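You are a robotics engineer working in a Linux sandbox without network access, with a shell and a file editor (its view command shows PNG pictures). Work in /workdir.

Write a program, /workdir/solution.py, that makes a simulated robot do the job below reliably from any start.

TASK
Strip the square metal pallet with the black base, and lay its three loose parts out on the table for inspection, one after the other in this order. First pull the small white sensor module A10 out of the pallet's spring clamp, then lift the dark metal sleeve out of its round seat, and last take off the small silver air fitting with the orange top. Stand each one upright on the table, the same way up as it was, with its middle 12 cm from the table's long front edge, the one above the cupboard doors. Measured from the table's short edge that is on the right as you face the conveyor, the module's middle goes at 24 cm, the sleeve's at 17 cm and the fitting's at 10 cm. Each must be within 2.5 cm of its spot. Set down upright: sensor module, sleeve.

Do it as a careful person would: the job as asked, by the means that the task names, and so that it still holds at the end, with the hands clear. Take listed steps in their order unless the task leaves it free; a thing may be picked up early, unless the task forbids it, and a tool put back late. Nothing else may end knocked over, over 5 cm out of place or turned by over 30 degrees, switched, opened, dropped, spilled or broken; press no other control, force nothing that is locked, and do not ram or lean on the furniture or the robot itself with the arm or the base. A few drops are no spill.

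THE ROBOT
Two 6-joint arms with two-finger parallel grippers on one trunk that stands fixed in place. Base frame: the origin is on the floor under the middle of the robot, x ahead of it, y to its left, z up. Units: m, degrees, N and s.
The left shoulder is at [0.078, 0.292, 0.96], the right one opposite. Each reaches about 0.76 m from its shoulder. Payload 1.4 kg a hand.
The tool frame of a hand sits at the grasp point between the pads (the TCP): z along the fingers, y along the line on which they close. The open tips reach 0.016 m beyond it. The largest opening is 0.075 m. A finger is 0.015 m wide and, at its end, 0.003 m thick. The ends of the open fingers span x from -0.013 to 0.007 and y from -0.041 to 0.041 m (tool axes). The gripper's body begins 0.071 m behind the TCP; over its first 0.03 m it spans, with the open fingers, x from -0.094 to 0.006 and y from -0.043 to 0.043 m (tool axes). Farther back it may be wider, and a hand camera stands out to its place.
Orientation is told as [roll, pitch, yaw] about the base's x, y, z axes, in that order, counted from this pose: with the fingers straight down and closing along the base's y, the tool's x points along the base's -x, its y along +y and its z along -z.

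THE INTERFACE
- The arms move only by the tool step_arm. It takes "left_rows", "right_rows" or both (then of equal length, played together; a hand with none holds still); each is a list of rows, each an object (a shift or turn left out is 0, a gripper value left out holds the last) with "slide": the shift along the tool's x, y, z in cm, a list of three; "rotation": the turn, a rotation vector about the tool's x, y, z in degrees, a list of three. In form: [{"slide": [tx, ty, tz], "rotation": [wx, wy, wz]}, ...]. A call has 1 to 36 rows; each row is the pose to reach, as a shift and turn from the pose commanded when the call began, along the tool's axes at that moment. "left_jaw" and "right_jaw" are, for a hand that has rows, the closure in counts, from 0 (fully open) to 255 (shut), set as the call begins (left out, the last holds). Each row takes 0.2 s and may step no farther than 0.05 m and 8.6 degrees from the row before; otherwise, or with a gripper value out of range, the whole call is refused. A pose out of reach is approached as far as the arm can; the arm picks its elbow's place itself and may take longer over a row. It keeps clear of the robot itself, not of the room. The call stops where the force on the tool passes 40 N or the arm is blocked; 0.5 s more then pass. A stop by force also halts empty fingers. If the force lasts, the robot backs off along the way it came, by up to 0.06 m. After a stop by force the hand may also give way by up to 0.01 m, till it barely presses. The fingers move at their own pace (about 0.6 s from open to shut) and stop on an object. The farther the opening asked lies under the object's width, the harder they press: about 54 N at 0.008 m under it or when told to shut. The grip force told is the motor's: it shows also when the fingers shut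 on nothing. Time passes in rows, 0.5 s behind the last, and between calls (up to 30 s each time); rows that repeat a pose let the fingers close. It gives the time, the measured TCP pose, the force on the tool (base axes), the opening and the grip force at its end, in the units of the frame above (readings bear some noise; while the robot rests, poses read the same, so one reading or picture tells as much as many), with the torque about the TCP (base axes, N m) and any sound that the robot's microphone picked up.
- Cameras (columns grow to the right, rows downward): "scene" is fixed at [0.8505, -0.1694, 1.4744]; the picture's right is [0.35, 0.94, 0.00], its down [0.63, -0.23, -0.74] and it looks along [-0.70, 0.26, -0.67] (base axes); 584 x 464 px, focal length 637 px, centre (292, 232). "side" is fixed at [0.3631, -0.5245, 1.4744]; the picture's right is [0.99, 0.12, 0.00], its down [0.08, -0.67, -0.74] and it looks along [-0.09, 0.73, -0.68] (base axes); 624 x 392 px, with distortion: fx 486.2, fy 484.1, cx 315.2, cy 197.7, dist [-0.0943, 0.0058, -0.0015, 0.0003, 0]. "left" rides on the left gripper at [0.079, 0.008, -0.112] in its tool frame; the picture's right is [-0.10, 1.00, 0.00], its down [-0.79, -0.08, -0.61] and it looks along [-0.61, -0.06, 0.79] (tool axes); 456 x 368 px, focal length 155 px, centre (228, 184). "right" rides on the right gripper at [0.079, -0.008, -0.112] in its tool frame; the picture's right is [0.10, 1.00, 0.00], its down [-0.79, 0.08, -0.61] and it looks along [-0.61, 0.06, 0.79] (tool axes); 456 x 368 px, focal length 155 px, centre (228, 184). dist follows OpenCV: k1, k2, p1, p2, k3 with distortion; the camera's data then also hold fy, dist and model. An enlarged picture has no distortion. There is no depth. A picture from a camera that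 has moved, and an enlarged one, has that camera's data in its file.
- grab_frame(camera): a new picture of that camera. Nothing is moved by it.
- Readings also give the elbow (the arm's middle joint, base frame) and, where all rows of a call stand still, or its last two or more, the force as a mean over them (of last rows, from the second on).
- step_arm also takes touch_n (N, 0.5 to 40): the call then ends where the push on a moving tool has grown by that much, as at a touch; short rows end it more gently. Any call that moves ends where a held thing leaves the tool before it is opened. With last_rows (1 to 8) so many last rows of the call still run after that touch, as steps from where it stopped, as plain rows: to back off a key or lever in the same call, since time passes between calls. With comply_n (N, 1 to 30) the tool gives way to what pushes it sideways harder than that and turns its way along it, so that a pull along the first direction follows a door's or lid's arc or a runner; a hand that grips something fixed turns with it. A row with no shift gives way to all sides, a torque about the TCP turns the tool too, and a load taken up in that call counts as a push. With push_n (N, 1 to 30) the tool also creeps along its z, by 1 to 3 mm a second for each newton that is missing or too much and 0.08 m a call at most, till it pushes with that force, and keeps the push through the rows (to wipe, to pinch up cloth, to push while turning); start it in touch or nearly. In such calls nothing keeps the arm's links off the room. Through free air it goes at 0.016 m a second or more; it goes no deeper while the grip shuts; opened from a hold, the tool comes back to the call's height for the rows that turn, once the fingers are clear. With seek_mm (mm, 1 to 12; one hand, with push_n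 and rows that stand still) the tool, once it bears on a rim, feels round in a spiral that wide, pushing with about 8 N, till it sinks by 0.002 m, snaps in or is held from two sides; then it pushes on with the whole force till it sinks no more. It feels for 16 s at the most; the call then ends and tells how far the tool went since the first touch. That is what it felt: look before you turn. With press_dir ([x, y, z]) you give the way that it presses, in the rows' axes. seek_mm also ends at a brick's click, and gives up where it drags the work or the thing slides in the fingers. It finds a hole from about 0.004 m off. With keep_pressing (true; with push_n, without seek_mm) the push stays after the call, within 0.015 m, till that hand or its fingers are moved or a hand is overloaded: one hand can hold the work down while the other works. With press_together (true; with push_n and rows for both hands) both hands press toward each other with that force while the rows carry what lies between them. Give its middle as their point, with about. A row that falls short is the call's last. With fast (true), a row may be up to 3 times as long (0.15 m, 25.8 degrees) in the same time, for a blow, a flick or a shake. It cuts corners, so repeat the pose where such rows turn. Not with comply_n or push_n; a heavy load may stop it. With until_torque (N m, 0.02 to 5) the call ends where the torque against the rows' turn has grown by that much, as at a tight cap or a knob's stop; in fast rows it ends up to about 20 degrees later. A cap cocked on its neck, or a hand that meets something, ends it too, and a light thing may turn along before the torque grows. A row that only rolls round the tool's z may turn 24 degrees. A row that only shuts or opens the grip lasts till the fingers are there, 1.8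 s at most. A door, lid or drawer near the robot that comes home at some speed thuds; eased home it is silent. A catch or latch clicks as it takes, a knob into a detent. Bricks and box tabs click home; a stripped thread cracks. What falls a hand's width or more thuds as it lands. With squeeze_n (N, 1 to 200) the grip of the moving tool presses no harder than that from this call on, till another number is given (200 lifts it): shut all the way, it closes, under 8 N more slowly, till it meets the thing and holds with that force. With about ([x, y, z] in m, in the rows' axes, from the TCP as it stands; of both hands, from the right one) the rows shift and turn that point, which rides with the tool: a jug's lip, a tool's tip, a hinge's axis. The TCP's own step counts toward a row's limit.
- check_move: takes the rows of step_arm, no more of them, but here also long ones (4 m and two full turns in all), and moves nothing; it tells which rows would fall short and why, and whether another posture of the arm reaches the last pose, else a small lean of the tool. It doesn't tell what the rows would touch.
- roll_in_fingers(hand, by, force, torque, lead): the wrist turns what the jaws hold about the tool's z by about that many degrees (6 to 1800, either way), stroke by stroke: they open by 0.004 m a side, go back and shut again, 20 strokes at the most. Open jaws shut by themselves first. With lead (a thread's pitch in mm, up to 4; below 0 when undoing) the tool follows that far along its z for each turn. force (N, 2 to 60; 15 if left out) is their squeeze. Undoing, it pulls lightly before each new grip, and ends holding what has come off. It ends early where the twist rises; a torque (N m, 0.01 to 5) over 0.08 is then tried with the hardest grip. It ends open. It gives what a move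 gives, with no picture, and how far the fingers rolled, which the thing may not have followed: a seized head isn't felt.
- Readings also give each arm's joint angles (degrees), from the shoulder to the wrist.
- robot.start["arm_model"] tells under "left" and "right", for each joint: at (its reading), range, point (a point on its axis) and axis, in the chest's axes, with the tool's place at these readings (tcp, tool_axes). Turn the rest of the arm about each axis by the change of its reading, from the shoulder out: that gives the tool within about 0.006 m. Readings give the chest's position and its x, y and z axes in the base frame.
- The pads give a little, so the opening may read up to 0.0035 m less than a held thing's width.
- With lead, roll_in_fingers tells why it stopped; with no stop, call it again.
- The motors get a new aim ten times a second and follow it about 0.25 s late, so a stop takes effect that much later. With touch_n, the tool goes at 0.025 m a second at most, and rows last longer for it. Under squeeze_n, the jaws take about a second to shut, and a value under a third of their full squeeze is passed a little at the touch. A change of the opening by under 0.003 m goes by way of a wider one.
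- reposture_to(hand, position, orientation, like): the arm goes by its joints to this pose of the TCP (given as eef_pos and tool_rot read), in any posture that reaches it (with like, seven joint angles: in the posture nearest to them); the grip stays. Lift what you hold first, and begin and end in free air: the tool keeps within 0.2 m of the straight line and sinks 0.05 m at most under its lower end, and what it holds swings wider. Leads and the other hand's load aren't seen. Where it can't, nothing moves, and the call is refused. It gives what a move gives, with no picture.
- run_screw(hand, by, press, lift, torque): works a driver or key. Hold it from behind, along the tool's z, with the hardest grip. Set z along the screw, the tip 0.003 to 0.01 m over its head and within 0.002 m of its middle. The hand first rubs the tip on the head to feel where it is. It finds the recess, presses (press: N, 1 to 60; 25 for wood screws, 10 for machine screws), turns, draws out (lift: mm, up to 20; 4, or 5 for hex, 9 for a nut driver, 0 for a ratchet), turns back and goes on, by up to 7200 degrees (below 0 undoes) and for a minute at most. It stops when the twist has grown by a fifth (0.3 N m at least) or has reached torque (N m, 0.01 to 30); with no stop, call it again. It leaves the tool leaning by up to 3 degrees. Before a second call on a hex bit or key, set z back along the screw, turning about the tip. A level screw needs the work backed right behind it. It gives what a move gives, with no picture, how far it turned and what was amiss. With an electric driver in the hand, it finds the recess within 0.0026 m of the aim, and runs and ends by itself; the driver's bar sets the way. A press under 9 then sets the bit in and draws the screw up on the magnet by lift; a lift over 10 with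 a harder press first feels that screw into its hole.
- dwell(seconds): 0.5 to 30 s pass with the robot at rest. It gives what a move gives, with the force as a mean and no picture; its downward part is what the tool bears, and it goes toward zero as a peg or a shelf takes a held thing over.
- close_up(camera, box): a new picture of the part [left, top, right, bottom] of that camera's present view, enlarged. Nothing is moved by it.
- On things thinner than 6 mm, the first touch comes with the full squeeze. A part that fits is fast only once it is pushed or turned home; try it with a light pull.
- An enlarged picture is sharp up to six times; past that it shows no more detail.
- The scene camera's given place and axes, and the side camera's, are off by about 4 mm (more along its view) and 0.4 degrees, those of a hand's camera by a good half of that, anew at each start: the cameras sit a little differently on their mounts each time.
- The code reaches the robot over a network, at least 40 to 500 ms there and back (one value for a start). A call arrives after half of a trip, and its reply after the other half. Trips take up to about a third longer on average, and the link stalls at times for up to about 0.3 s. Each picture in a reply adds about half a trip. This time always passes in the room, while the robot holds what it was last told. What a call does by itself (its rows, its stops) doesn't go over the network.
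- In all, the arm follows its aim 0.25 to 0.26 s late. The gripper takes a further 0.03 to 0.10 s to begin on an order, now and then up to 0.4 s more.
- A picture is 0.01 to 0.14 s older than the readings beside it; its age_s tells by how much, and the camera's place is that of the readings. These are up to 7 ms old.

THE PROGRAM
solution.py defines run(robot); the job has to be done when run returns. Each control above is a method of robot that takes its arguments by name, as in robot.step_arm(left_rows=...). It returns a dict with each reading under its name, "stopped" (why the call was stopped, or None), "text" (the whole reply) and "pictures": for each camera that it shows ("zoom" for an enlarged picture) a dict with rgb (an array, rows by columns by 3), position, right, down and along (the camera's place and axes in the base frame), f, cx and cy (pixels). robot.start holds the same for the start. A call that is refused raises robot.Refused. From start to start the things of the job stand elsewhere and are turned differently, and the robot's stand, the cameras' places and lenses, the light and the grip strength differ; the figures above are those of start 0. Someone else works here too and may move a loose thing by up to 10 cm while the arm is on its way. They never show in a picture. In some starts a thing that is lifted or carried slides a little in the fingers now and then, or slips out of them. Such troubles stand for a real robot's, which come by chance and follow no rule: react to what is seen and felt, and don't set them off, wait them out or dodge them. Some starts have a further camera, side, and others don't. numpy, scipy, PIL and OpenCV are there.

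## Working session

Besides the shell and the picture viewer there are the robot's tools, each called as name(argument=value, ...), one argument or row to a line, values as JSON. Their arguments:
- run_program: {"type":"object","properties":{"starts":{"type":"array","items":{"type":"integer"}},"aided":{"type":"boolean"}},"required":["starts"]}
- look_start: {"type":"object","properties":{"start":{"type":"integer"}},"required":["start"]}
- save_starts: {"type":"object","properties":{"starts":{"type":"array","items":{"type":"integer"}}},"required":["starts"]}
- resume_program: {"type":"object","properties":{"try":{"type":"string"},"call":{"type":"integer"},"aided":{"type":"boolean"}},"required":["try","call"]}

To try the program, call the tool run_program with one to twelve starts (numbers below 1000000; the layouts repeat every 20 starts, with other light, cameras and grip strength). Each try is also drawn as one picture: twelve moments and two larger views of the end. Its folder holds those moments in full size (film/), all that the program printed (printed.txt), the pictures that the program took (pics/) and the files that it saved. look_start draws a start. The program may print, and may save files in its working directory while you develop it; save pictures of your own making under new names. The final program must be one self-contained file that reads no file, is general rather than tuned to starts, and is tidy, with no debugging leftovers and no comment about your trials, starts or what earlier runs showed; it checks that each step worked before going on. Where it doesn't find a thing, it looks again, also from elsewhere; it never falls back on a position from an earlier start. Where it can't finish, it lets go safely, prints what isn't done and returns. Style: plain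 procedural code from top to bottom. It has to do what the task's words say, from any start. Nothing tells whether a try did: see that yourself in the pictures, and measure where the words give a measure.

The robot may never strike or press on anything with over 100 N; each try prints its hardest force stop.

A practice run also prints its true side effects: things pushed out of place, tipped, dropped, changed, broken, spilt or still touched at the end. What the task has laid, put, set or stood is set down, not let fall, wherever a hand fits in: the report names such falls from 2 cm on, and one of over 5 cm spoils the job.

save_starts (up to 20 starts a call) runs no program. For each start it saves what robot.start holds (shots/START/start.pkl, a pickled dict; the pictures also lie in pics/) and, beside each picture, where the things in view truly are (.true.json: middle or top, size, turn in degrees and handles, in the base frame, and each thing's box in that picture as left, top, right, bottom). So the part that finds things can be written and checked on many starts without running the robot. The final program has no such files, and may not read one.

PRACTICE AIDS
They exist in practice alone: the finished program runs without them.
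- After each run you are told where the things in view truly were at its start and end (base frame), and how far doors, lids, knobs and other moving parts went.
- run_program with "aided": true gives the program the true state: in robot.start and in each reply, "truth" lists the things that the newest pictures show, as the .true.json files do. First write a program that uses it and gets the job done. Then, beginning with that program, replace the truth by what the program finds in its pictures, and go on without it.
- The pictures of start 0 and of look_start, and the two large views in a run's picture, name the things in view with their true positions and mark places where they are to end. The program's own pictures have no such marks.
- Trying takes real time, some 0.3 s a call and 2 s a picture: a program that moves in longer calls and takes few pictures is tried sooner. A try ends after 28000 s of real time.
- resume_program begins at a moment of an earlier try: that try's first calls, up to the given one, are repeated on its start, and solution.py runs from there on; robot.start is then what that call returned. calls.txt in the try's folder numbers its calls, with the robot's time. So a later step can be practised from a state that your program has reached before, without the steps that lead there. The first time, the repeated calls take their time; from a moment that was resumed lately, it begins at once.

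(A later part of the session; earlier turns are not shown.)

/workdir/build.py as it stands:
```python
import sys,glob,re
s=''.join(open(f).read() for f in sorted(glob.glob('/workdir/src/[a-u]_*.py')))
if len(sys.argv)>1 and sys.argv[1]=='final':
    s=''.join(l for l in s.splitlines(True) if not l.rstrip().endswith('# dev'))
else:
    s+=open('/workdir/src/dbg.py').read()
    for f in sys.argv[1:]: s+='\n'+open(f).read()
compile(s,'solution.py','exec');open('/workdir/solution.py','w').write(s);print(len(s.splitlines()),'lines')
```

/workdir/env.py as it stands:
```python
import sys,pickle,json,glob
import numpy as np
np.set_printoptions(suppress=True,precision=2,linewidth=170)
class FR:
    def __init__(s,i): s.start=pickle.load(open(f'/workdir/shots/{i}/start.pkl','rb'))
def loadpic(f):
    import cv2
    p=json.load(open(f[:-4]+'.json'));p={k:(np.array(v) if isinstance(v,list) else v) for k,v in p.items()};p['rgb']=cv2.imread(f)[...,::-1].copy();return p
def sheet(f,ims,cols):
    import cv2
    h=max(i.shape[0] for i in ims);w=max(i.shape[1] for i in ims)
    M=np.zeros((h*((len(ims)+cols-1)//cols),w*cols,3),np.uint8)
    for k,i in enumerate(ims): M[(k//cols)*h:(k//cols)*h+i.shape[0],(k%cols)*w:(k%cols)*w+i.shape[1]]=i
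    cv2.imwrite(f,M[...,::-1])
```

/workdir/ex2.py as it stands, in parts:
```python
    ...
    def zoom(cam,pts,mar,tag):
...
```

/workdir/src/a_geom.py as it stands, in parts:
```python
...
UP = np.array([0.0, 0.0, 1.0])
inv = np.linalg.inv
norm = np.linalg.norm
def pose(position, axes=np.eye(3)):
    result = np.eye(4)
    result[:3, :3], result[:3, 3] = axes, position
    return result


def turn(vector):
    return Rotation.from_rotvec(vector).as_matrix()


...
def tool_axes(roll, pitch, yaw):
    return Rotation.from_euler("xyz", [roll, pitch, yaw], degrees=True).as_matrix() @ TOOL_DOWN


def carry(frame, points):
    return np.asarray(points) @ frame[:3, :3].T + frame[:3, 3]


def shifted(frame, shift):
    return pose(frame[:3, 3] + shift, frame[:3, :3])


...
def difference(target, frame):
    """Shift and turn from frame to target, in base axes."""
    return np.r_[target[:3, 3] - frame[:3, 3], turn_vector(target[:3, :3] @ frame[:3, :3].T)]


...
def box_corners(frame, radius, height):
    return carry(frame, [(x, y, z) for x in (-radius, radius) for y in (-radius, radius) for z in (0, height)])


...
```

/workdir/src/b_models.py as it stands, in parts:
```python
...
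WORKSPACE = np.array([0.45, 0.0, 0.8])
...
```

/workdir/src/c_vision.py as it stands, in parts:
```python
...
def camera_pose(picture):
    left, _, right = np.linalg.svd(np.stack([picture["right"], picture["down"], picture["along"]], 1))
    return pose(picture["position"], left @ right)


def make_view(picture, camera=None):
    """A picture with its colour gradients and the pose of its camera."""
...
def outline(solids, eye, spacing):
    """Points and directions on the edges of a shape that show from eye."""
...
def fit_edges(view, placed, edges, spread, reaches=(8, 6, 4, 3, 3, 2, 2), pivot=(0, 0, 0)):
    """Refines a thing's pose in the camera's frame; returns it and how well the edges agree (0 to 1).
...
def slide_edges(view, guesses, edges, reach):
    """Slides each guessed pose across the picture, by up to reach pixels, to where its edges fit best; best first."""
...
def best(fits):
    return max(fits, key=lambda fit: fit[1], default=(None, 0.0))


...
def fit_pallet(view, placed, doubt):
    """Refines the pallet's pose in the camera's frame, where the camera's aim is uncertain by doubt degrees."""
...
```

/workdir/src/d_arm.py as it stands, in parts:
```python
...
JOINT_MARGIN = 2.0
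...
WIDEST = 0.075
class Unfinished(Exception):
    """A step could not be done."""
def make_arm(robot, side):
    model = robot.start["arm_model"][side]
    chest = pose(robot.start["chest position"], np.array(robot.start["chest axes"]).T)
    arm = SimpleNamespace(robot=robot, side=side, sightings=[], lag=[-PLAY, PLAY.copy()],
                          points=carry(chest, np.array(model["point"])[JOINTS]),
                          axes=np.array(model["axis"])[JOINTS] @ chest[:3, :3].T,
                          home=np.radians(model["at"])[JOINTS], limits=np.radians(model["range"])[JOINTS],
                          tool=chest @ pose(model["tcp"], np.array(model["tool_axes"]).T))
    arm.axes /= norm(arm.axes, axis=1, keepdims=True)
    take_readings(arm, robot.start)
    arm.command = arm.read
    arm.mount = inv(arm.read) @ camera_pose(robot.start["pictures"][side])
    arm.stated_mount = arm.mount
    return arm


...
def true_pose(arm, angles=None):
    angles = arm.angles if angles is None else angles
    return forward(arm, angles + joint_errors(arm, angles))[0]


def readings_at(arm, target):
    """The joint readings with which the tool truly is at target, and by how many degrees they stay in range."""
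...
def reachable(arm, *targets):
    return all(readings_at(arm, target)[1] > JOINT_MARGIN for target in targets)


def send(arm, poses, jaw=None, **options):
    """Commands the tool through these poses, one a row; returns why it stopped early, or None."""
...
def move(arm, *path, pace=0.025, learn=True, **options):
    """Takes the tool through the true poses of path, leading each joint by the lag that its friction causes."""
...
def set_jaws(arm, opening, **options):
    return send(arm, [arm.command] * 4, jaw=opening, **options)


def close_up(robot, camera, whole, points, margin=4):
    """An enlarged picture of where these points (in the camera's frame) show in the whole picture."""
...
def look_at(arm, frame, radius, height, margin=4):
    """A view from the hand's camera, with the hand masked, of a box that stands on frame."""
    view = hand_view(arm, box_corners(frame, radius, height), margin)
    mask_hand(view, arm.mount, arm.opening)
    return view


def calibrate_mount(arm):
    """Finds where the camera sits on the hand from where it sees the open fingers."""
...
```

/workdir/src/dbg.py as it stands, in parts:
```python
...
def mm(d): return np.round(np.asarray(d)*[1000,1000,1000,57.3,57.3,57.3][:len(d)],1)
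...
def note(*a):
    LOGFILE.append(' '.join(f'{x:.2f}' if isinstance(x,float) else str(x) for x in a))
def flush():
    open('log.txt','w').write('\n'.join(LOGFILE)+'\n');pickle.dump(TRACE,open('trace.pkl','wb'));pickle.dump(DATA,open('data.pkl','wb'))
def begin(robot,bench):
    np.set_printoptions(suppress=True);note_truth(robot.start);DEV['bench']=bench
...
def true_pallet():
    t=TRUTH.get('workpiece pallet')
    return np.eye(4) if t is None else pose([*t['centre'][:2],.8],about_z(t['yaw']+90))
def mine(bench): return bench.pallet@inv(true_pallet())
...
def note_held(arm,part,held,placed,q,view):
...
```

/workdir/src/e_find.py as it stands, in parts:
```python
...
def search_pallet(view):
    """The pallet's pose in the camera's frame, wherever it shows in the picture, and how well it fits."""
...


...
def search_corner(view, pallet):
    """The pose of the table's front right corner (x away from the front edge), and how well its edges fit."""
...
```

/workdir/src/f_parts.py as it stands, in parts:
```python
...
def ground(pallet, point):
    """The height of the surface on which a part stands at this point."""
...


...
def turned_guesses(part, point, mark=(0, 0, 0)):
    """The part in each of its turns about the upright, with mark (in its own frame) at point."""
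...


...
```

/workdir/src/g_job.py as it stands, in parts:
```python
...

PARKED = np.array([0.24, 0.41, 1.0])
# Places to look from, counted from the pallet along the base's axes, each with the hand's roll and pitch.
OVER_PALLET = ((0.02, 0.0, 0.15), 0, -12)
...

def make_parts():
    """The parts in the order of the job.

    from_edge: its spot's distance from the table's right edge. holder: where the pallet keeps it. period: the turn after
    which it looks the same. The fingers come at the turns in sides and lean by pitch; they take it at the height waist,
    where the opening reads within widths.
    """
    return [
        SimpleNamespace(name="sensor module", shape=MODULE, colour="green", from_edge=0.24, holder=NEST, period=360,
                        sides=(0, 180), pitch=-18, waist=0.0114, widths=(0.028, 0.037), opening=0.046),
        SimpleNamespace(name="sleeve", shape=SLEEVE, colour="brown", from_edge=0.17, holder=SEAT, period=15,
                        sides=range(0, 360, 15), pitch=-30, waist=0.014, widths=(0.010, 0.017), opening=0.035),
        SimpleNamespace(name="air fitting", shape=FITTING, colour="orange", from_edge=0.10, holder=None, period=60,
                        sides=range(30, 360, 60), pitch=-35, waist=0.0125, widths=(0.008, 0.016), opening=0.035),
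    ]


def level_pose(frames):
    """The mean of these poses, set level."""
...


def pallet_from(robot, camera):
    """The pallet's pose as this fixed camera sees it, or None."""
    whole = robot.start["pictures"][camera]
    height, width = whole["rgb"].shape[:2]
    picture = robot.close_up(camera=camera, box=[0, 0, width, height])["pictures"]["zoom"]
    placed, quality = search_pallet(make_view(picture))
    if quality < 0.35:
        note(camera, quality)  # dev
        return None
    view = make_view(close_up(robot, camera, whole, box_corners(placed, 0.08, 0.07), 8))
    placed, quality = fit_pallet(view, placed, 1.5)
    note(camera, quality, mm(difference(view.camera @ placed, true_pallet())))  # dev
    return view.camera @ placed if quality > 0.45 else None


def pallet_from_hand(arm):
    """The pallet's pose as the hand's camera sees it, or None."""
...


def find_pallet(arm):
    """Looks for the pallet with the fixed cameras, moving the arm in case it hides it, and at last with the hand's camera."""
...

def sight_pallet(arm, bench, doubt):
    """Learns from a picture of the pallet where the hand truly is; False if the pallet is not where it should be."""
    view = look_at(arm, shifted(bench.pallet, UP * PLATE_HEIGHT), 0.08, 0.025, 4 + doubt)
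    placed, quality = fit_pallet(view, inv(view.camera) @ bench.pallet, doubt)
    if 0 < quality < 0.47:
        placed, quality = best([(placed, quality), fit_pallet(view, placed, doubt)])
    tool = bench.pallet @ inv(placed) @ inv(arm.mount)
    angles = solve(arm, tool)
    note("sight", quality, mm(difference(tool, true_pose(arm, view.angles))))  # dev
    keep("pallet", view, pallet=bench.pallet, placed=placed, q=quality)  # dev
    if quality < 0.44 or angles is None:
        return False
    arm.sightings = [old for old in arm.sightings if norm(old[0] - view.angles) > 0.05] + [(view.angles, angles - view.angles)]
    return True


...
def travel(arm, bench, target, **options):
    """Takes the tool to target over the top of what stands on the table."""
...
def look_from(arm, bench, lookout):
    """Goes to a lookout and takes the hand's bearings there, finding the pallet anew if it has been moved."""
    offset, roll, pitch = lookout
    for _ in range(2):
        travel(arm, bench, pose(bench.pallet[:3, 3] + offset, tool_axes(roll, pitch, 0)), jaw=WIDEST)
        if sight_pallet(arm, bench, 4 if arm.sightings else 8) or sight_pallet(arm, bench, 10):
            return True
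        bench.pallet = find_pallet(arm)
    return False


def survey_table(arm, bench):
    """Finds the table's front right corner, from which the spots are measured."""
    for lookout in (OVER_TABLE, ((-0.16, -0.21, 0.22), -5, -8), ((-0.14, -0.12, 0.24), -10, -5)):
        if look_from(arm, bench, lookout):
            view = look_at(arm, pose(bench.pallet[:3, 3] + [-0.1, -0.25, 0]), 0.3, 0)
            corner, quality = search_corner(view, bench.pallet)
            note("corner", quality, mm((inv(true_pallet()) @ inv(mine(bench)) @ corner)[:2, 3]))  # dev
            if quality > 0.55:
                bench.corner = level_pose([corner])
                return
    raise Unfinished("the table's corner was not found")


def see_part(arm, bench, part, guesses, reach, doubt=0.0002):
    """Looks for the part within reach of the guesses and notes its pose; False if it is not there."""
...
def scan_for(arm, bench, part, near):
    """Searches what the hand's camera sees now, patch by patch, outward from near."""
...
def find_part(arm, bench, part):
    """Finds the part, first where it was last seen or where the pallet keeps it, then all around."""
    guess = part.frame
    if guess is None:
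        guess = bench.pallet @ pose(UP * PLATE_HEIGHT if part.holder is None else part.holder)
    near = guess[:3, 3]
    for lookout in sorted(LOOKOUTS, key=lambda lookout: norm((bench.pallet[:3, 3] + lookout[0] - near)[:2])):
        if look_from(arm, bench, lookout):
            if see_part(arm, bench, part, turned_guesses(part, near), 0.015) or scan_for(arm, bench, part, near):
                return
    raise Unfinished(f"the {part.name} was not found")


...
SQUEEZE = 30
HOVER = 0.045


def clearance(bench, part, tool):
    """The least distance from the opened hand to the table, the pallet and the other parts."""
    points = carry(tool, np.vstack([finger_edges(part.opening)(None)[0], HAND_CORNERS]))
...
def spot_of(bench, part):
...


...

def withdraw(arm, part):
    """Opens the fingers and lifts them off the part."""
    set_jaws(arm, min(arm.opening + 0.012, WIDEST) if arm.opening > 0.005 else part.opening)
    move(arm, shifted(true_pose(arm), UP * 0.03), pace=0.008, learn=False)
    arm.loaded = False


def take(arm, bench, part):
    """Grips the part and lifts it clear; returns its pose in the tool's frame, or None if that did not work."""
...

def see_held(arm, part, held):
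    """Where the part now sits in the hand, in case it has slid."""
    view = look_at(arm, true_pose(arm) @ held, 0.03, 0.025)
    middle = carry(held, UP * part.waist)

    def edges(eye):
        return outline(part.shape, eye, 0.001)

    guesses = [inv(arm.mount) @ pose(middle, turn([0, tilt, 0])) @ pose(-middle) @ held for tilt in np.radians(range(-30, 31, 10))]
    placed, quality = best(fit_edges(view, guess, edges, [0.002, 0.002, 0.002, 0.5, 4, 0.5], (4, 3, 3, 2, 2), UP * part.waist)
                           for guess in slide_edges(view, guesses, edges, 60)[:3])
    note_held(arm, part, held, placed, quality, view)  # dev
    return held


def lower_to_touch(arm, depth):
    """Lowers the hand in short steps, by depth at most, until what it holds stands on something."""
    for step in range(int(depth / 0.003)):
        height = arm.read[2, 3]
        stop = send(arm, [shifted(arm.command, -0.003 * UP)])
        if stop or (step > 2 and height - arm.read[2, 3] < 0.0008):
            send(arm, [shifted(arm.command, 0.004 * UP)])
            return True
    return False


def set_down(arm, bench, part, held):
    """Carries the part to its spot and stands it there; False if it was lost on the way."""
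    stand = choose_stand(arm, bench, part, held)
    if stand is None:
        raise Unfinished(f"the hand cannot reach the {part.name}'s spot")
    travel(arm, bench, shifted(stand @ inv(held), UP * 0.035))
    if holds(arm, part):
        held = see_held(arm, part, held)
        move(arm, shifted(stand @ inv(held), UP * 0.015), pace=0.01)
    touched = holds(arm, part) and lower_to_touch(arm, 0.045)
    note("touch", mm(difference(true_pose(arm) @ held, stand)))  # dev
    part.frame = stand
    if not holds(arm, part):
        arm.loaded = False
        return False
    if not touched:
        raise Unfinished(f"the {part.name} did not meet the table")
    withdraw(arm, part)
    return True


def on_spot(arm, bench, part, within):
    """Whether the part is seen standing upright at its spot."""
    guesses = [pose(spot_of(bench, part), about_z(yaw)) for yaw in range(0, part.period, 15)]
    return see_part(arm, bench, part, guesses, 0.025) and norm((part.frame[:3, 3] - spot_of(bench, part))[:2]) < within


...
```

```bash
cd /workdir && python - <<'EOF'
p='src/g_job.py';s=open(p).read()
a=s.index("# Places to look from");b=s.index("def make_parts")
s=s[:a]+'''# Places to look from, counted from the pallet along the base's axes.
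OVER_PALLET = (0.02, 0.0, 0.15)
OVER_TABLE = (-0.12, -0.17, 0.17)
LOOKOUTS = [OVER_PALLET, OVER_TABLE, (-0.10, 0.05, 0.17), (-0.04, -0.14, 0.17)]
CORNER_LOOKOUTS = [OVER_TABLE, (-0.16, -0.20, 0.17), (-0.14, -0.12, 0.22)]
TRAVEL_HEIGHT = 0.11
SURE = 0.2


'''+s[b:]
s=s.replace('''    offset, roll, pitch = lookout
    for _ in range(2):
        travel(arm, bench, pose(bench.pallet[:3, 3] + offset, tool_axes(roll, pitch, 0)), jaw=WIDEST)
''','''    for _ in range(2):
        leans = [pose(bench.pallet[:3, 3] + lookout, tool_axes(30 * lookout[1], pitch, 0)) for pitch in range(-12, -40, -4)]
        target = next((lean for lean in leans if readings_at(arm, lean)[1] > 3 * JOINT_MARGIN), None)
        if target is None:
            return False
        travel(arm, bench, target, jaw=WIDEST)
''')
s=s.replace("for lookout in (OVER_TABLE, ((-0.16, -0.21, 0.22), -5, -8), ((-0.14, -0.12, 0.24), -10, -5)):","for lookout in CORNER_LOOKOUTS:")
s=s.replace("bench.pallet[:3, 3] + lookout[0] - near","bench.pallet[:3, 3] + lookout - near")
a=s.index("def on_spot(")
s=s[:a]+'''def off_spot(bench, part):
    return norm((part.frame[:3, 3] - spot_of(bench, part))[:2])


def let_go(arm, bench):
    """Sets down whatever the hand still holds, where it is, and raises the hand."""
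    if arm.loaded:
        lower_to_touch(arm, true_pose(arm)[2, 3] - bench.pallet[2, 3])
        withdraw(arm)
    if bench.pallet is not None:
        send(arm, [shifted(arm.command, UP * 0.02 * step) for step in (1, 2, 3)])


# ---------------------------------------------------------------- the job

ATTEMPTS = 6
NEAR_ENOUGH = 0.018


def lay_out(arm, bench, part):
    """Brings the part to its spot, trying again until it is seen to stand there."""
    for attempt in range(ATTEMPTS + 1):
        note("==", part.name, attempt)  # dev
        find_part(arm, bench, part)
        if part.placed and off_spot(bench, part) < NEAR_ENOUGH:
            return
        part.placed = False
        held = take(arm, bench, part) if attempt < ATTEMPTS else None
        if held is not None and set_down(arm, bench, part, held):
            part.placed = True
            survey_table(arm, bench)
    raise Unfinished(f"the {part.name} could not be stood on its spot")


def run(robot):
    arm, idle = make_arm(robot, "left"), make_arm(robot, "right")
    bench = SimpleNamespace(pallet=None, corner=None, parts=make_parts())
    begin(robot, bench)  # dev
    try:
        move(idle, pose(PARKED * [1, -1, 1], tool_axes(0, 0, 0)))
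        bench.pallet = find_pallet(arm)
        calibrate_mount(arm)
        look_from(arm, bench, OVER_PALLET)
        survey_table(arm, bench)
        for part in bench.parts:
            lay_out(arm, bench, part)
        for part in bench.parts[:-1]:
            lay_out(arm, bench, part)
        print("All three parts stand on their spots.")
    except (Unfinished, robot.Refused) as trouble:
        print(f"Stopped: {trouble}. Not done:", ", ".join(part.name for part in bench.parts if not part.placed))
        let_go(arm, bench)
    finally:  # dev
        flush()  # dev
'''
s=s.replace('''HOVER = 0.045
''','''HOVER = 0.045
FROM_FRONT = 0.12
HAND_CORNERS = np.array([(x, y, -0.071) for x in (-0.094, -0.045, 0.006) for y in (-0.043, 0, 0.043)]
                        + [(0.1, y, -0.1) for y in (-0.02, 0.03)])
''')
s=s.replace('''def withdraw(arm, part):
    """Opens the fingers and lifts them off the part."""
    set_jaws(arm, min(arm.opening + 0.012, WIDEST) if arm.opening > 0.005 else part.opening)
''','''def withdraw(arm):
    """Opens the fingers a little and lifts them off what lies between them."""
    set_jaws(arm, min(arm.opening + 0.012, WIDEST))
''').replace("withdraw(arm, part)","withdraw(arm)")
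s=s.replace('''    return [
        SimpleNamespace(name="sensor module"''','''    parts = [
        SimpleNamespace(name="sensor module"''').replace('''opening=0.035),
    ]
''','''opening=0.035),
    ]
    for part in parts:
        part.frame, part.placed = None, False
    return parts
''')
s=s.replace('''    for lookout in sorted(LOOKOUTS, key=lambda lookout: norm((bench.pallet[:3, 3] + lookout - near)[:2])):
        if look_from(arm, bench, lookout):
            if see_part(arm, bench, part, turned_guesses(part, near), 0.015) or scan_for(arm, bench, part, near):
                return
''','''    first = OVER_PALLET if ground(bench.pallet, near) > bench.pallet[2, 3] else OVER_TABLE
    for lookout in sorted(LOOKOUTS, key=lambda lookout: lookout != first):
        if look_from(arm, bench, lookout):
            if see_part(arm, bench, part, turned_guesses(part, near), 0.02) or scan_for(arm, bench, part, near):
                return
    part.placed = False
''')
open(p,'w').write(s)
p='src/d_arm.py';s=open(p).read()
s=s.replace("side=side, sightings=[],","side=side, loaded=False, sightings=[],")
open(p,'w').write(s)
EOF
cat > x_look.py <<'EOF'
def run(robot):
    arm, idle = make_arm(robot, "left"), make_arm(robot, "right")
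    bench = SimpleNamespace(pallet=None, corner=None, parts=make_parts())
    begin(robot, bench)
    try:
        move(idle, pose(PARKED * [1, -1, 1], tool_axes(0, 0, 0)))
        bench.pallet = find_pallet(arm)
        calibrate_mount(arm)
        for l in LOOKOUTS+CORNER_LOOKOUTS[1:]:
            note('LOOK',l,look_from(arm,bench,l))
            if l in CORNER_LOOKOUTS:
                view = look_at(arm, pose(bench.pallet[:3, 3] + [-0.1, -0.25, 0]), 0.3, 0)
                corner, quality = search_corner(view, bench.pallet)
                note("corner", quality, mm((inv(true_pallet()) @ inv(mine(bench)) @ corner)[:2, 3]))
        for place in ([0.28, 0.22, 1.05], [0.28, 0.05, 1.05], [0.34, 0.35, 1.05]):
            move(arm, pose(place, tool_axes(0, -8, 0)))
            pallet_from_hand(arm)
    finally: flush()
EOF
python build.py x_look.py
```

```text
1111 lines
```

run_program(
  starts=[30,19],
  aided=true,
)

```text
start 30: the program ran to its end; ended at 60 s after 28 calls; force stops 0; side effects: none; picture: runs/010_start30/film.png
truly, at the start (base frame, m): sensor module middle [0.43, 0.096, 0.872], turned -90.0 degrees; machine table front strip top [0.418, 0.85, 0.8], turned -90.0 degrees; worn lens sleeve middle [0.481, 0.112, 0.858], turned -90.0 degrees; air fitting middle [0.51, 0.15, 0.857], turned -90.0 degrees; nest jaw middle [0.44, 0.065, 0.852], slid to 0.0004 (shut 0.0, open 0.006); start button middle [0.592, -0.125, 0.853], slid to -0.0 (shut 0.0, open 0.003); workpiece pallet middle [0.46, 0.1, 0.835], turned -90.0 degrees; timer dial middle [0.594, -0.03, 0.859], turned to -60.0 degrees (shut -60.0, open 60.0); return button middle [0.594, 0.398, 0.855], slid to -0.0 (shut 0.0, open 0.003); curing box middle [0.665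, -0.075, 0.828], turned -90.0 degrees; nest switch middle [0.645, 0.4, 0.861], turned to 0.0 degrees (shut 0.0, open 90.0); emergency stop button middle [0.61, 0.278, 0.881], slid to 0.0 (shut 0.0, open 0.007); curing box lid middle [0.699, -0.075, 0.884], turned to -0.0 degrees (shut 0.0, open 105.0); red reject box middle [0.634, 0.075, 0.817], turned -93.0 degrees
truly, at the end (base frame, m): sensor module middle [0.43, 0.096, 0.872], turned -90.0 degrees; machine table front strip top [0.418, 0.85, 0.8], turned -90.0 degrees; worn lens sleeve middle [0.481, 0.112, 0.858], turned -90.0 degrees; air fitting middle [0.51, 0.15, 0.857], turned -90.0 degrees; emergency stop button middle [0.61, 0.278, 0.881], slid to 0.0 (shut 0.0, open 0.007); workpiece pallet middle [0.46, 0.1, 0.835], turned -90.0 degrees; nest jaw middle [0.44, 0.065, 0.852], slid to 0.0004 (shut 0.0, open 0.006); nest switch middle [0.645, 0.4, 0.861], turned to 0.0 degrees (shut 0.0, open 90.0); trim dial middle [0.6, 0.582, 0.849], turned to 0.0 degrees (shut -90.0, open 90.0); main switch middle [0.7, 0.278, 0.862], turned to 90.0 degrees (shut 0.0, open 90.0); green pass box middle [0.63, 0.175, 0.817], turned -88.0 degrees
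truly, parts that move: nest jaw slides from 0 (shut) to 6 (open) mm: 0.4 at the start, 0.4 to 0.4 on the way, 0.4 at the end; start button slides from 0 (shut) to 3 (open) mm: -0 at the start, -0 to -0 on the way, -0 at the end; timer dial turns from -60 (shut) to 60 (open) degrees: -60 at the start, -60 to -60 on the way, -60 at the end; return button slides from 0 (shut) to 3 (open) mm: -0 at the start, -0 to -0 on the way, -0 at the end; nest switch turns from 0 (shut) to 90 (open) degrees: 0 at the start, 0 to 0 on the way, 0 at the end; emergency stop button slides from 0 (shut) to 7 (open) mm: 0 at the start, 0 to 0 on the way, 0 at the end; curing box lid turns from 0 (shut) to 105 (open) degrees: -0 at the start, -0 to -0 on the way, -0 at the end; feed button slides from 0 (shut) to 3 (open) mm: -0 at the start, -0 to -0 on the way, -0 at the end

start 19: the program ran to its end; ended at 58 s after 27 calls; force stops 0; side effects: none; picture: runs/010_start19/film.png
truly, at the start (base frame, m): sensor module middle [0.38, 0.096, 0.872], turned -90.0 degrees; machine table front strip top [0.368, 0.85, 0.8], turned -90.0 degrees; worn lens sleeve middle [0.431, 0.112, 0.858], turned -90.0 degrees; air fitting middle [0.46, 0.15, 0.857], turned -90.0 degrees; nest jaw middle [0.39, 0.065, 0.852], slid to 0.0004 (shut 0.0, open 0.006); start button middle [0.542, -0.125, 0.853], slid to -0.0 (shut 0.0, open 0.003); timer dial middle [0.544, -0.03, 0.859], turned to -60.0 degrees (shut -60.0, open 60.0); workpiece pallet middle [0.41, 0.1, 0.835], turned -90.0 degrees; return button middle [0.544, 0.398, 0.855], slid to -0.0 (shut 0.0, open 0.003); store button middle [0.542, 0.528, 0.843], slid to -0.0 (shut 0.0, open 0.003); feed button middle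 [0.544, 0.345, 0.855], slid to -0.0 (shut 0.0, open 0.003); nest switch middle [0.595, 0.4, 0.861], turned to 0.0 degrees (shut 0.0, open 90.0); curing box middle [0.615, -0.075, 0.828], turned -90.0 degrees; emergency stop button middle [0.56, 0.278, 0.881], slid to 0.0 (shut 0.0, open 0.007); curing box lid middle [0.649, -0.075, 0.884], turned to -0.0 degrees (shut 0.0, open 105.0); red reject box middle [0.584, 0.075, 0.817], turned -93.0 degrees
truly, at the end (base frame, m): sensor module middle [0.38, 0.096, 0.872], turned -90.0 degrees; machine table front strip top [0.368, 0.85, 0.8], turned -90.0 degrees; worn lens sleeve middle [0.431, 0.112, 0.858], turned -90.0 degrees; air fitting middle [0.46, 0.15, 0.857], turned -90.0 degrees; feed button middle [0.544, 0.345, 0.855], slid to -0.0 (shut 0.0, open 0.003); emergency stop button middle [0.56, 0.278, 0.881], slid to 0.0 (shut 0.0, open 0.007); return button middle [0.544, 0.398, 0.855], slid to -0.0 (shut 0.0, open 0.003); nest switch middle [0.595, 0.4, 0.861], turned to 0.0 degrees (shut 0.0, open 90.0); test button middle [0.542, 0.495, 0.843], slid to -0.0 (shut 0.0, open 0.003); workpiece pallet middle [0.41, 0.1, 0.835], turned -90.0 degrees; store button middle [0.542, 0.528, 0.843], slid to -0.0 (shut 0.0, open 0.003); nest jaw middle [0.39, 0.065, 0.852], slid to 0.0004 (shut 0.0, open 0.006); main switch middle [0.65, 0.278, 0.862], turned to 90.0 degrees (shut 0.0, open 90.0); trim dial middle [0.55, 0.582, 0.849], turned to 0.0 degrees (shut -90.0, open 90.0); green pass box middle [0.58, 0.175, 0.817], turned -88.0 degrees; tester hood middle [0.668, 0.545, 0.868], turned to -0.0 degrees (shut 0.0, open 105.0)
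truly, parts that move: nest jaw slides from 0 (shut) to 6 (open) mm: 0.4 at the start, 0.4 to 0.4 on the way, 0.4 at the end; start button slides from 0 (shut) to 3 (open) mm: -0 at the start, -0 to -0 on the way, -0 at the end; timer dial turns from -60 (shut) to 60 (open) degrees: -60 at the start, -60 to -60 on the way, -60 at the end; return button slides from 0 (shut) to 3 (open) mm: -0 at the start, -0 to -0 on the way, -0 at the end; store button slides from 0 (shut) to 3 (open) mm: -0 at the start, -0 to -0 on the way, -0 at the end; feed button slides from 0 (shut) to 3 (open) mm: -0 at the start, -0 to -0 on the way, -0 at the end; nest switch turns from 0 (shut) to 90 (open) degrees: 0 at the start, 0 to 0 on the way, 0 at the end; emergency stop button slides from 0 (shut) to 7 (open) mm: 0 at the start, 0 to 0 on the way, 0 at the end
```

```bash
cd /workdir && cat runs/010_start30/log.txt runs/010_start19/log.txt | cut -c1-200
```

```text
  3.2 r [ 240.1 -411.4 1000.5] [-0.5 -0.4 -0.1] lag [-1.2  0.  -0. ] op 75.00  
  4.8 l [ 240.7  410.5 1000.2] [ 0.4 -8.5  0.1] lag [-0.2 -2.2  0.1] op 75.00  
scene 0.58 [ 7.8 -9.6 -7.1 -0.5 -0.9  0.1]
side 0.69 [-3.2  2.2 -6.4  0.1 -0.1 -0.2]
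mount 0.76 [-0.3  1.7 -0.2  0.1 -0.1 -0.1]
  18.3 l [481.7  98.1 943.5] [  0.2 -11.5  -0.2] lag [ 0.  -1.6 -3.8] op 75.00  
sight 0.57 [ 1.9 -2.7 -7.4 -0.7  0.3  2. ]
LOOK (0.02, 0.0, 0.15) True
  23.4 l [342.  -73.4 959.7] [ -4.6 -12.   -0.3] lag [-1.   0.1  5.9] op 75.00  
sight 0.48 [ 1.7  0.5 -3.   0.7  0.3 -0. ]
LOOK (-0.12, -0.17, 0.17) True
corner 0.74 [-169.3 -370. ]
  29.1 l [363.4 146.5 964.1] [  1.6 -12.3  -0.1] lag [0.1 1.2 2.1] op 75.00  
sight 0.54 [-1.5 -3.3  0.8 -0.  -0.1 -0.1]
LOOK (-0.1, 0.05, 0.17) True
  33.5 l [420.8 -42.7 962. ] [ -4.1 -19.7   0.2] lag [ 0.5 -1.6 -2.7] op 75.00  
sight 0.56 [ 0.3 -0.5  0.9  0.  -0.   0.1]
LOOK (-0.04, -0.14, 0.17) True
  37.0 l [ 301.9 -103.2  961.4] [ -5.7 -11.7   0.1] lag [-2.7 -0.6  5.6] op 75.00  
sight 0.46 [ 1.4 -0.1 -0.5  0.1  0.2  0.2]
LOOK (-0.16, -0.2, 0.17) True
corner 0.74 [-168.1 -370.3]
  42.5 l [ 321.6  -23.7 1013.3] [ -3.8 -16.    0.2] lag [0.9 2.6 3.9] op 75.00  
sight 0.53 [-4.1 -1.7 -0.2 -0.1 -0.1 -0.3]
LOOK (-0.14, -0.12, 0.22) True
corner 0.74 [-169.2 -371. ]
  47.9 l [ 280.5  219.4 1051.3] [-0.  -8.5 -0.1] lag [-2.3  1.   1.2] op 75.00  
hand 0.42 [256.1  62.    2.3   1.1   2.8   3.2]
  53.2 l [ 286.5   41.6 1049.2] [-1.9 -9.5  0.2] lag [ 2.9 -2.  -1. ] op 75.00  
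hand 0.38 [-0.5 -4.   4.4  0.7 -6.3  0.5]
  59.6 l [ 341.3  350.4 1051.5] [ 0.1 -8.   0.2] lag [-1.  -0.1  0.6] op 75.00  
hand 0.46 [ 0.7  2.2 -7.8  1.   0.7  0.4]
  3.1 r [ 238.6 -410.3 1000. ] [-0.4 -0.   0. ] lag [-3.   0.6  1.1] op 74.90  
  4.7 l [ 240.1  409.8 1000.5] [-0.1 -8.3 -0.2] lag [ 0.4 -1.5 -0.2] op 74.90  
scene 0.32
side 0.73 [-1.7 -3.4 -5.6 -0.4 -0.3 -0. ]
mount 0.75 [ 1.1  1.5 -0.6  0.2 -0.  -0.2]
  16.2 l [429.9  95.1 944.6] [  0.1 -12.3   0.1] lag [ 1.3 -0.9 -3. ] op 74.90  
sight 0.56 [-1.9  2.1 -8.   1.7  2.8  0.4]
LOOK (0.02, 0.0, 0.15) True
  21.7 l [287.2 -72.9 963.6] [ -4.7 -12.    0.1] lag [0.1 0.3 5.9] op 74.90  
sight 0.51 [ 3.6  4.8 -3.6  0.4 -0.   0.2]
LOOK (-0.12, -0.17, 0.17) True
corner 0.76 [-169.3 -370. ]
  27.3 l [308.7 146.6 965. ] [  1.3 -12.2  -0.1] lag [-0.1  0.9  0.5] op 74.90  
sight 0.58 [-1.5 -0.7 -5.   0.1 -0.3  0.1]
LOOK (-0.1, 0.05, 0.17) True
  31.6 l [367.6 -41.3 964.3] [ -4.1 -12.   -0.3] lag [-0.2 -2.4 -3.1] op 74.90  
sight 0.60 [ 1.3 -1.6  0.7  0.2 -0.3  0.3]
LOOK (-0.04, -0.14, 0.17) True
  35.4 l [ 248.1 -102.9  961.9] [ -5.9 -11.9  -0.2] lag [-0.3 -0.7  4.8] op 74.90  
sight 0.49 [ 0.2  1.2 -0.  -0.   0.1  0. ]
LOOK (-0.16, -0.2, 0.17) True
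corner 0.77 [-169.1 -370.8]
  39.7 l [ 268.6  -23.5 1014. ] [ -3.5 -11.8   0.3] lag [-1.5  3.2  3. ] op 74.90  
sight 0.55 [-1.6 -0.9 -0.7 -0.1 -0.1 -0.1]
LOOK (-0.14, -0.12, 0.22) True
corner 0.77 [-169.5 -370.8]
  45.2 l [ 279.2  220.8 1051.5] [-0.3 -8.5  0.1] lag [-2.6  0.3 -0.1] op 74.90  
hand 0.43 [-6.6  3.4  1.3  0.5  1.1  0.3]
  51.5 l [ 281.2   48.1 1049.7] [-0.2 -8.   0.3] lag [ 0.7 -0.6 -1.4] op 74.90  
hand 0.51 [-4.6 -3.9 -2.3 -0.5 -0.1 -0.5]
  58.0 l [ 339.5  350.3 1050.2] [ 0.3 -7.9 -0. ] lag [ 0.1 -0.6  0.8] op 74.90  
hand 0.53 [-4.3  5.7 -2.9  0.8  0.6  0.1]
```

```bash
cd /workdir && ls runs/010_start19/pics | head -30; python - <<'EOF'
import pickle
for i in range(20):
    s=pickle.load(open(f'shots/{i}/start.pkl','rb'))
    print(i,{k:[round(x,2) for x in v['position']] for k,v in s['pictures'].items() if k in('scene','side')}, [round(x,2) for x in s['left_eef_pos']],[round(x,2) for x in s['right_eef_pos']])
EOF
grep -h "^scene\|^side" runs/00[89]_*/log.txt | cut -c1-60
```

```text
000_left.json
000_left.png
000_right.json
000_right.png
000_scene.json
000_scene.png
000_side.json
000_side.png
003_zoom.json
003_zoom.png
004_zoom.json
004_zoom.png
006_zoom.json
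006_zoom.png
007_zoom.json
007_zoom.png
010_zoom.json
010_zoom.png
013_zoom.json
013_zoom.png
014_zoom.json
014_zoom.png
017_zoom.json
017_zoom.png
019_zoom.json
019_zoom.png
022_zoom.json
022_zoom.png
023_zoom.json
023_zoom.png
0 {'scene': [np.float64(0.85), np.float64(-0.17), np.float64(1.47)], 'side': [np.float64(0.36), np.float64(-0.52), np.float64(1.47)]} [0.28, 0.19, 1.03] [0.32, -0.11, 0.98]
1 {'scene': [np.float64(0.73), np.float64(0.41), np.float64(1.66)], 'side': [np.float64(0.62), np.float64(-0.26), np.float64(1.66)]} [0.26, 0.47, 0.98] [0.31, -0.11, 0.98]
2 {'scene': [np.float64(0.84), np.float64(0.17), np.float64(1.41)], 'side': [np.float64(0.56), np.float64(-0.84), np.float64(1.61)]} [0.29, 0.17, 1.02] [0.25, -0.11, 1.03]
3 {'scene': [np.float64(0.95), np.float64(0.16), np.float64(1.36)], 'side': [np.float64(0.48), np.float64(-0.56), np.float64(1.4)]} [0.33, 0.22, 0.98] [0.26, -0.08, 0.98]
4 {'scene': [np.float64(0.73), np.float64(0.66), np.float64(1.49)], 'side': [np.float64(0.87), np.float64(-0.26), np.float64(1.49)]} [0.26, 0.47, 0.98] [0.31, -0.12, 0.98]
5 {'scene': [np.float64(0.68), np.float64(-0.22), np.float64(1.56)], 'side': [np.float64(0.89), np.float64(0.5), np.float64(1.7)]} [0.3, 0.15, 1.03] [0.31, -0.13, 0.98]
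6 {'scene': [np.float64(0.74), np.float64(-0.55), np.float64(1.81)], 'side': [np.float64(0.8), np.float64(0.12), np.float64(1.54)]} [0.33, 0.22, 0.98] [0.32, -0.11, 0.98]
7 {'scene': [np.float64(0.96), np.float64(0.02), np.float64(1.34)], 'side': [np.float64(0.57), np.float64(-0.51), np.float64(1.46)]} [0.29, 0.16, 1.02] [0.31, -0.13, 0.98]
8 {'scene': [np.float64(0.78), np.float64(0.34), np.float64(1.63)], 'side': [np.float64(0.63), np.float64(0.97), np.float64(1.76)]} [0.26, 0.47, 0.98] [0.31, -0.13, 0.98]
9 {'scene': [np.float64(0.83), np.float64(0.68), np.float64(1.42)], 'side': [np.float64(0.62), np.float64(-0.45), np.float64(1.48)]} [0.24, 0.49, 0.98] [0.27, -0.06, 0.98]
10 {'scene': [np.float64(0.89), np.float64(-0.21), np.float64(1.42)], 'side': [np.float64(1.12), np.float64(0.35), np.float64(1.62)]} [0.3, 0.14, 0.98] [0.31, -0.11, 0.98]
11 {'scene': [np.float64(0.88), np.float64(0.51), np.float64(1.44)], 'side': [np.float64(1.16), np.float64(-0.06), np.float64(1.76)]} [0.26, 0.47, 0.98] [0.31, -0.13, 0.98]
12 {'scene': [np.float64(0.46), np.float64(0.61), np.float64(1.65)], 'side': [np.float64(0.94), np.float64(0.21), np.float64(1.54)]} [0.26, 0.47, 1.03] [0.31, -0.12, 0.98]
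13 {'scene': [np.float64(0.7), np.float64(0.58), np.float64(1.55)], 'side': [np.float64(1.16), np.float64(0.17), np.float64(1.79)]} [0.26, 0.47, 0.98] [0.3, -0.14, 1.02]
14 {'scene': [np.float64(0.93), np.float64(0.45), np.float64(1.47)], 'side': [np.float64(0.1), np.float64(0.57), np.float64(1.65)]} [0.26, 0.47, 0.98] [0.31, -0.12, 0.98]
15 {'scene': [np.float64(0.93), np.float64(0.09), np.float64(1.52)], 'side': [np.float64(0.55), np.float64(0.64), np.float64(1.6)]} [0.25, 0.46, 1.03] [0.31, -0.13, 0.98]
16 {'scene': [np.float64(0.95), np.float64(0.21), np.float64(1.54)], 'side': [np.float64(0.51), np.float64(0.72), np.float64(1.55)]} [0.26, 0.47, 0.98] [0.31, -0.11, 0.98]
17 {'scene': [np.float64(0.89), np.float64(0.0), np.float64(1.39)], 'side': [np.float64(0.54), np.float64(-0.56), np.float64(1.39)]} [0.3, 0.15, 1.02] [0.25, -0.1, 1.03]
18 {'scene': [np.float64(1.03), np.float64(0.38), np.float64(1.39)], 'side': [np.float64(0.72), np.float64(-0.29), np.float64(1.59)]} [0.26, 0.47, 0.98] [0.26, -0.08, 0.98]
19 {'scene': [np.float64(0.07), np.float64(0.57), np.float64(1.66)], 'side': [np.float64(0.78), np.float64(0.17), np.float64(1.66)]} [0.26, 0.47, 0.98] [0.3, -0.15, 0.98]
scene 0.32
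side 0.73 [-1.7 -3.4 -5.6 -0.4 -0.3 -0. ]
scene 0.66 [-1.9 -1.9  4.5 -0.3 -0.4 -0.2]
side 0.72 [ 3.4  0.5 -2.3  0.1 -0.6  0. ]
scene 0.67 [-4.1  2.4  0.9 -0.2  0.2 -0.3]
side 0.69 [-3.9  5.7 -9.7  0.  -0.3 -0.2]
scene 0.68 [ 2.9  4.9 -0.5 -0.  -0.6 -0.4]
side 0.74 [-2.2 -1.  -4.6 -0.2 -0.5 -0.1]
scene 0.58 [-4.2  7.  -6.9  0.3 -0.3 -0.2]
side 0.64 [-0.4 -0.5  3.  -0.3 -0.3 -0.1]
scene 0.71 [ 0.6  1.5 -9.1  0.1 -0.5  0.1]
side 0.67 [ 2.  -0.5  0.1 -0.1 -0.7 -0.2]
scene 0.66 [-7.2  4.3  1.6  0.1 -0.4 -0.3]
side 0.68 [-3.   2.   0.3  0.1 -0.4 -0.2]
scene 0.58 [ 7.8 -9.7 -7.1 -0.5 -0.9  0.1]
side 0.69 [-3.2  2.2 -6.4  0.1 -0.1 -0.2]
scene 0.72 [ 2.6 12.1 -0.6  0.1 -0.8 -0.3]
side 0.35
scene 0.66 [ 2.9 -0.1  5.4 -0.3 -0.2 -0.3]
side 0.66 [ 1.3 -3.4 -2.6 -0.3 -0.6 -0. ]
scene 0.59 [ 7.3  2.  -0.7  0.  -0.  -0.4]
side 0.61 [ 3.2  0.3  1.6  0.  -0.4 -0.1]
scene 0.29
side 0.62 [ 1.   0.9 -8.4  0.2 -0.  -0.3]
scene 0.69 [-4.9  1.3 -2.   0.1  0.   0.1]
side 0.72 [-1.7 -3.1 -2.1 -0.2 -0.2  0. ]
scene 0.57 [-1.3  7.3  0.7  0.4  0.  -0.4]
side 0.61 [ 4.8 -1.6 -2.2 -0.2 -0.7  0.1]
```

```bash
cd /workdir && grep -l "^scene 0.29" runs/009_*/log.txt; rm -f v1.png; python - <<'EOF'
import cv2,glob,numpy as np
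from env import sheet
ims=[]
for d in ('runs/009_start34','runs/010_start19','runs/009_start33','runs/009_start32'):
    f=sorted(glob.glob(d+'/pics/*zoom.png'))[0];im=cv2.imread(f)[...,::-1];print(f,im.shape);ims.append(im)
sheet('v1.png',ims,2)
EOF
```

```text
runs/009_start34/log.txt
runs/009_start34/pics/004_zoom.png (464, 584, 3)
runs/010_start19/pics/003_zoom.png (464, 584, 3)
runs/009_start33/pics/004_zoom.png (464, 584, 3)
runs/009_start32/pics/004_zoom.png (464, 584, 3)
```

View /workdir/v1.png

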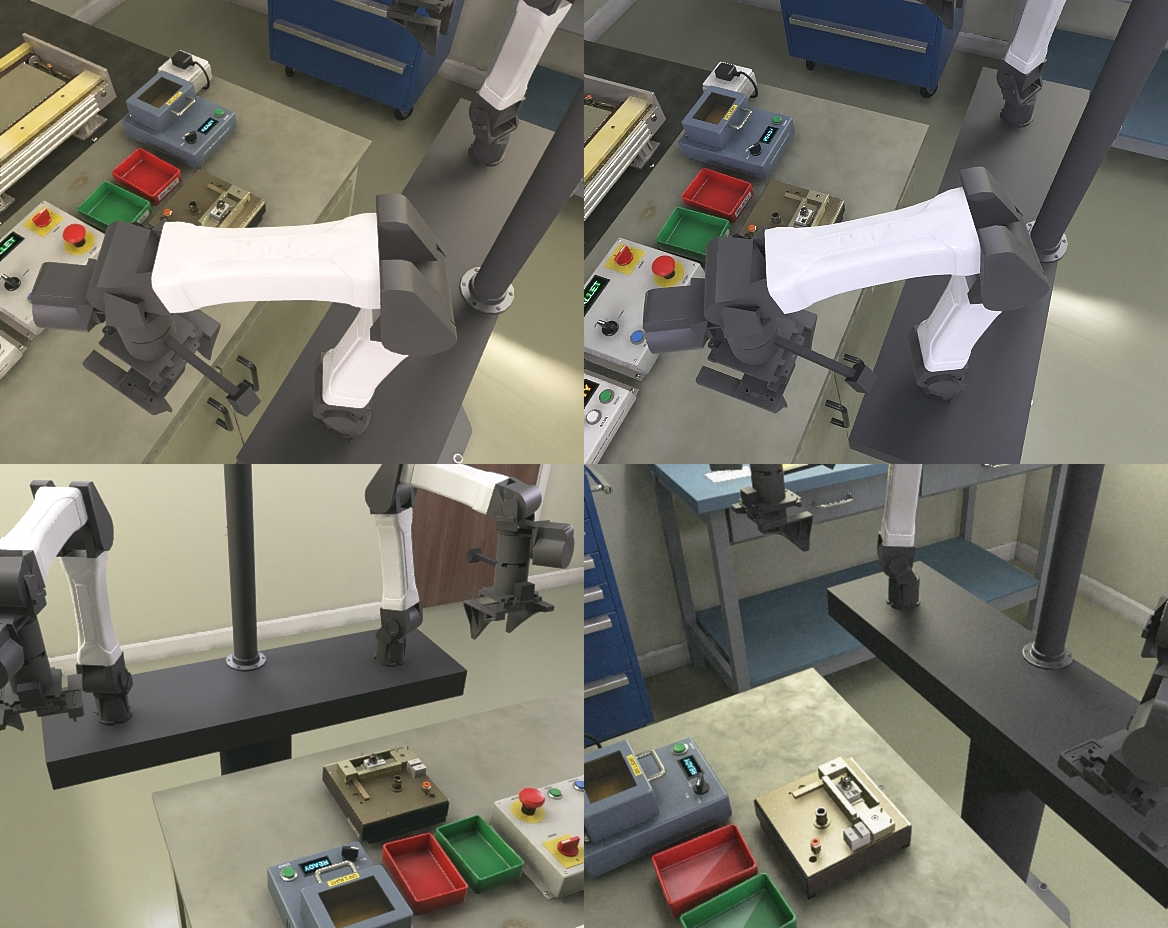

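```bash
cd /workdir && python - <<'EOF'
p='src/g_job.py';s=open(p).read()
s=s.replace("PARKED = np.array([0.24, 0.41, 1.0])\n","""PARKED = {"left": (0.18, 0.49, 1.0), "right": (0.24, -0.41, 1.0)}
OVERVIEWS = [PARKED["left"], (0.34, 0.33, 1.03), (0.28, 0.05, 1.03), (0.28, 0.20, 1.05)]
""")
a=s.index("def pallet_from(robot");b=s.index("def sight_pallet(")
s=s[:a]+'''def pallet_from(arm, camera):
    """The pallet's pose as this camera sees it, or None."""
    def look(frame, radius, height):
        if camera == arm.side:
            return look_at(arm, frame, radius, height, 8)
        whole = arm.robot.start["pictures"][camera]
        return make_view(close_up(arm.robot, camera, whole, box_corners(inv(camera_pose(whole)) @ frame, radius, height), 8))

    view = look(pose(WORKSPACE), 0.4, 0.05)
    placed, quality = search_pallet(view)
    note(camera, "search", quality)  # dev
    if quality > 0.25:
        view = look(view.camera @ placed, 0.08, 0.07)
        placed, quality = fit_pallet(view, placed, 5 if camera == arm.side else 1.5)
        note(camera, quality, mm(difference(view.camera @ placed, true_pallet())))  # dev
    return view.camera @ placed if quality > 0.47 else None


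def find_pallet(arm):
    """Looks for the pallet with the fixed cameras, else with the hand's, and moves the arm on while none shows it."""
    fixed = [camera for camera in ("scene", "side") if camera in arm.robot.start["pictures"]]
    for place in OVERVIEWS:
        if move(arm, pose(place, tool_axes(0, -8, 0))):
            break
        for cameras in (fixed, [arm.side]):
            found = [frame for frame in (pallet_from(arm, camera) for camera in cameras) if frame is not None]
            if found:
                return level_pose(found)
    raise Unfinished("the pallet was not found")


'''+s[b:]
s=s.replace('''move(idle, pose(PARKED * [1, -1, 1], tool_axes(0, 0, 0)))''','''move(idle, pose(PARKED[idle.side], tool_axes(0, 0, 0)))''')
a=s.index("def see_held(");b=s.index("def lower_to_touch(")
s=s[:a]+'''def see_held(arm, part, held):
    """The part's pose in the tool's frame: as it shows now if it has clearly slid, else as it was gripped."""
    view = look_at(arm, true_pose(arm) @ held, 0.03, 0.025)
    middle = carry(held, UP * part.waist)

    def edges(eye):
        return outline(part.shape, eye, 0.001)

    guesses = [inv(arm.mount) @ pose(middle, turn([0, tilt, 0])) @ pose(-middle) @ held for tilt in np.radians(range(-30, 31, 10))]
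    placed, quality = best(fit_edges(view, guess, edges, [0.002, 0.002, 0.002, 0.5, 4, 0.5], (4, 3, 3, 2, 2), UP * part.waist)
                           for guess in slide_edges(view, guesses, edges, 60)[:3])
    note_held(arm, part, held, placed, quality, view)  # dev
    if quality < 0.3:
        return held
    slide = difference(arm.mount @ placed, held)
    return arm.mount @ placed if norm(slide[:3]) > 0.005 or np.degrees(norm(slide[3:])) > 12 else held


'''+s[b:]
s=s.replace('''        held = see_held(arm, part, held)
        move(arm, shifted(stand @ inv(held), UP * 0.015), pace=0.01)
''','''        seen = see_held(arm, part, held)
        if reachable(arm, stand @ inv(seen)) and clearance(bench, part, stand @ inv(seen)) > 0:
            held = seen
        move(arm, shifted(stand @ inv(held), UP * 0.015), pace=0.01)
''')
open(p,'w').write(s)
EOF
cat > x_look.py <<'EOF'
def run(robot):
    arm, idle = make_arm(robot, "left"), make_arm(robot, "right")
    bench = SimpleNamespace(pallet=None, corner=None, parts=make_parts())
    begin(robot, bench)
    try:
        move(idle, pose(PARKED['right'], tool_axes(0, 0, 0)))
        for place in OVERVIEWS:
            move(arm, pose(place, tool_axes(0, -8, 0)))
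            if place is OVERVIEWS[0]: pallet_from(arm,'scene');pallet_from(arm,'side')
            pallet_from(arm,'left')
    finally: flush()
EOF
python build.py x_look.py
```

```text
1104 lines
```

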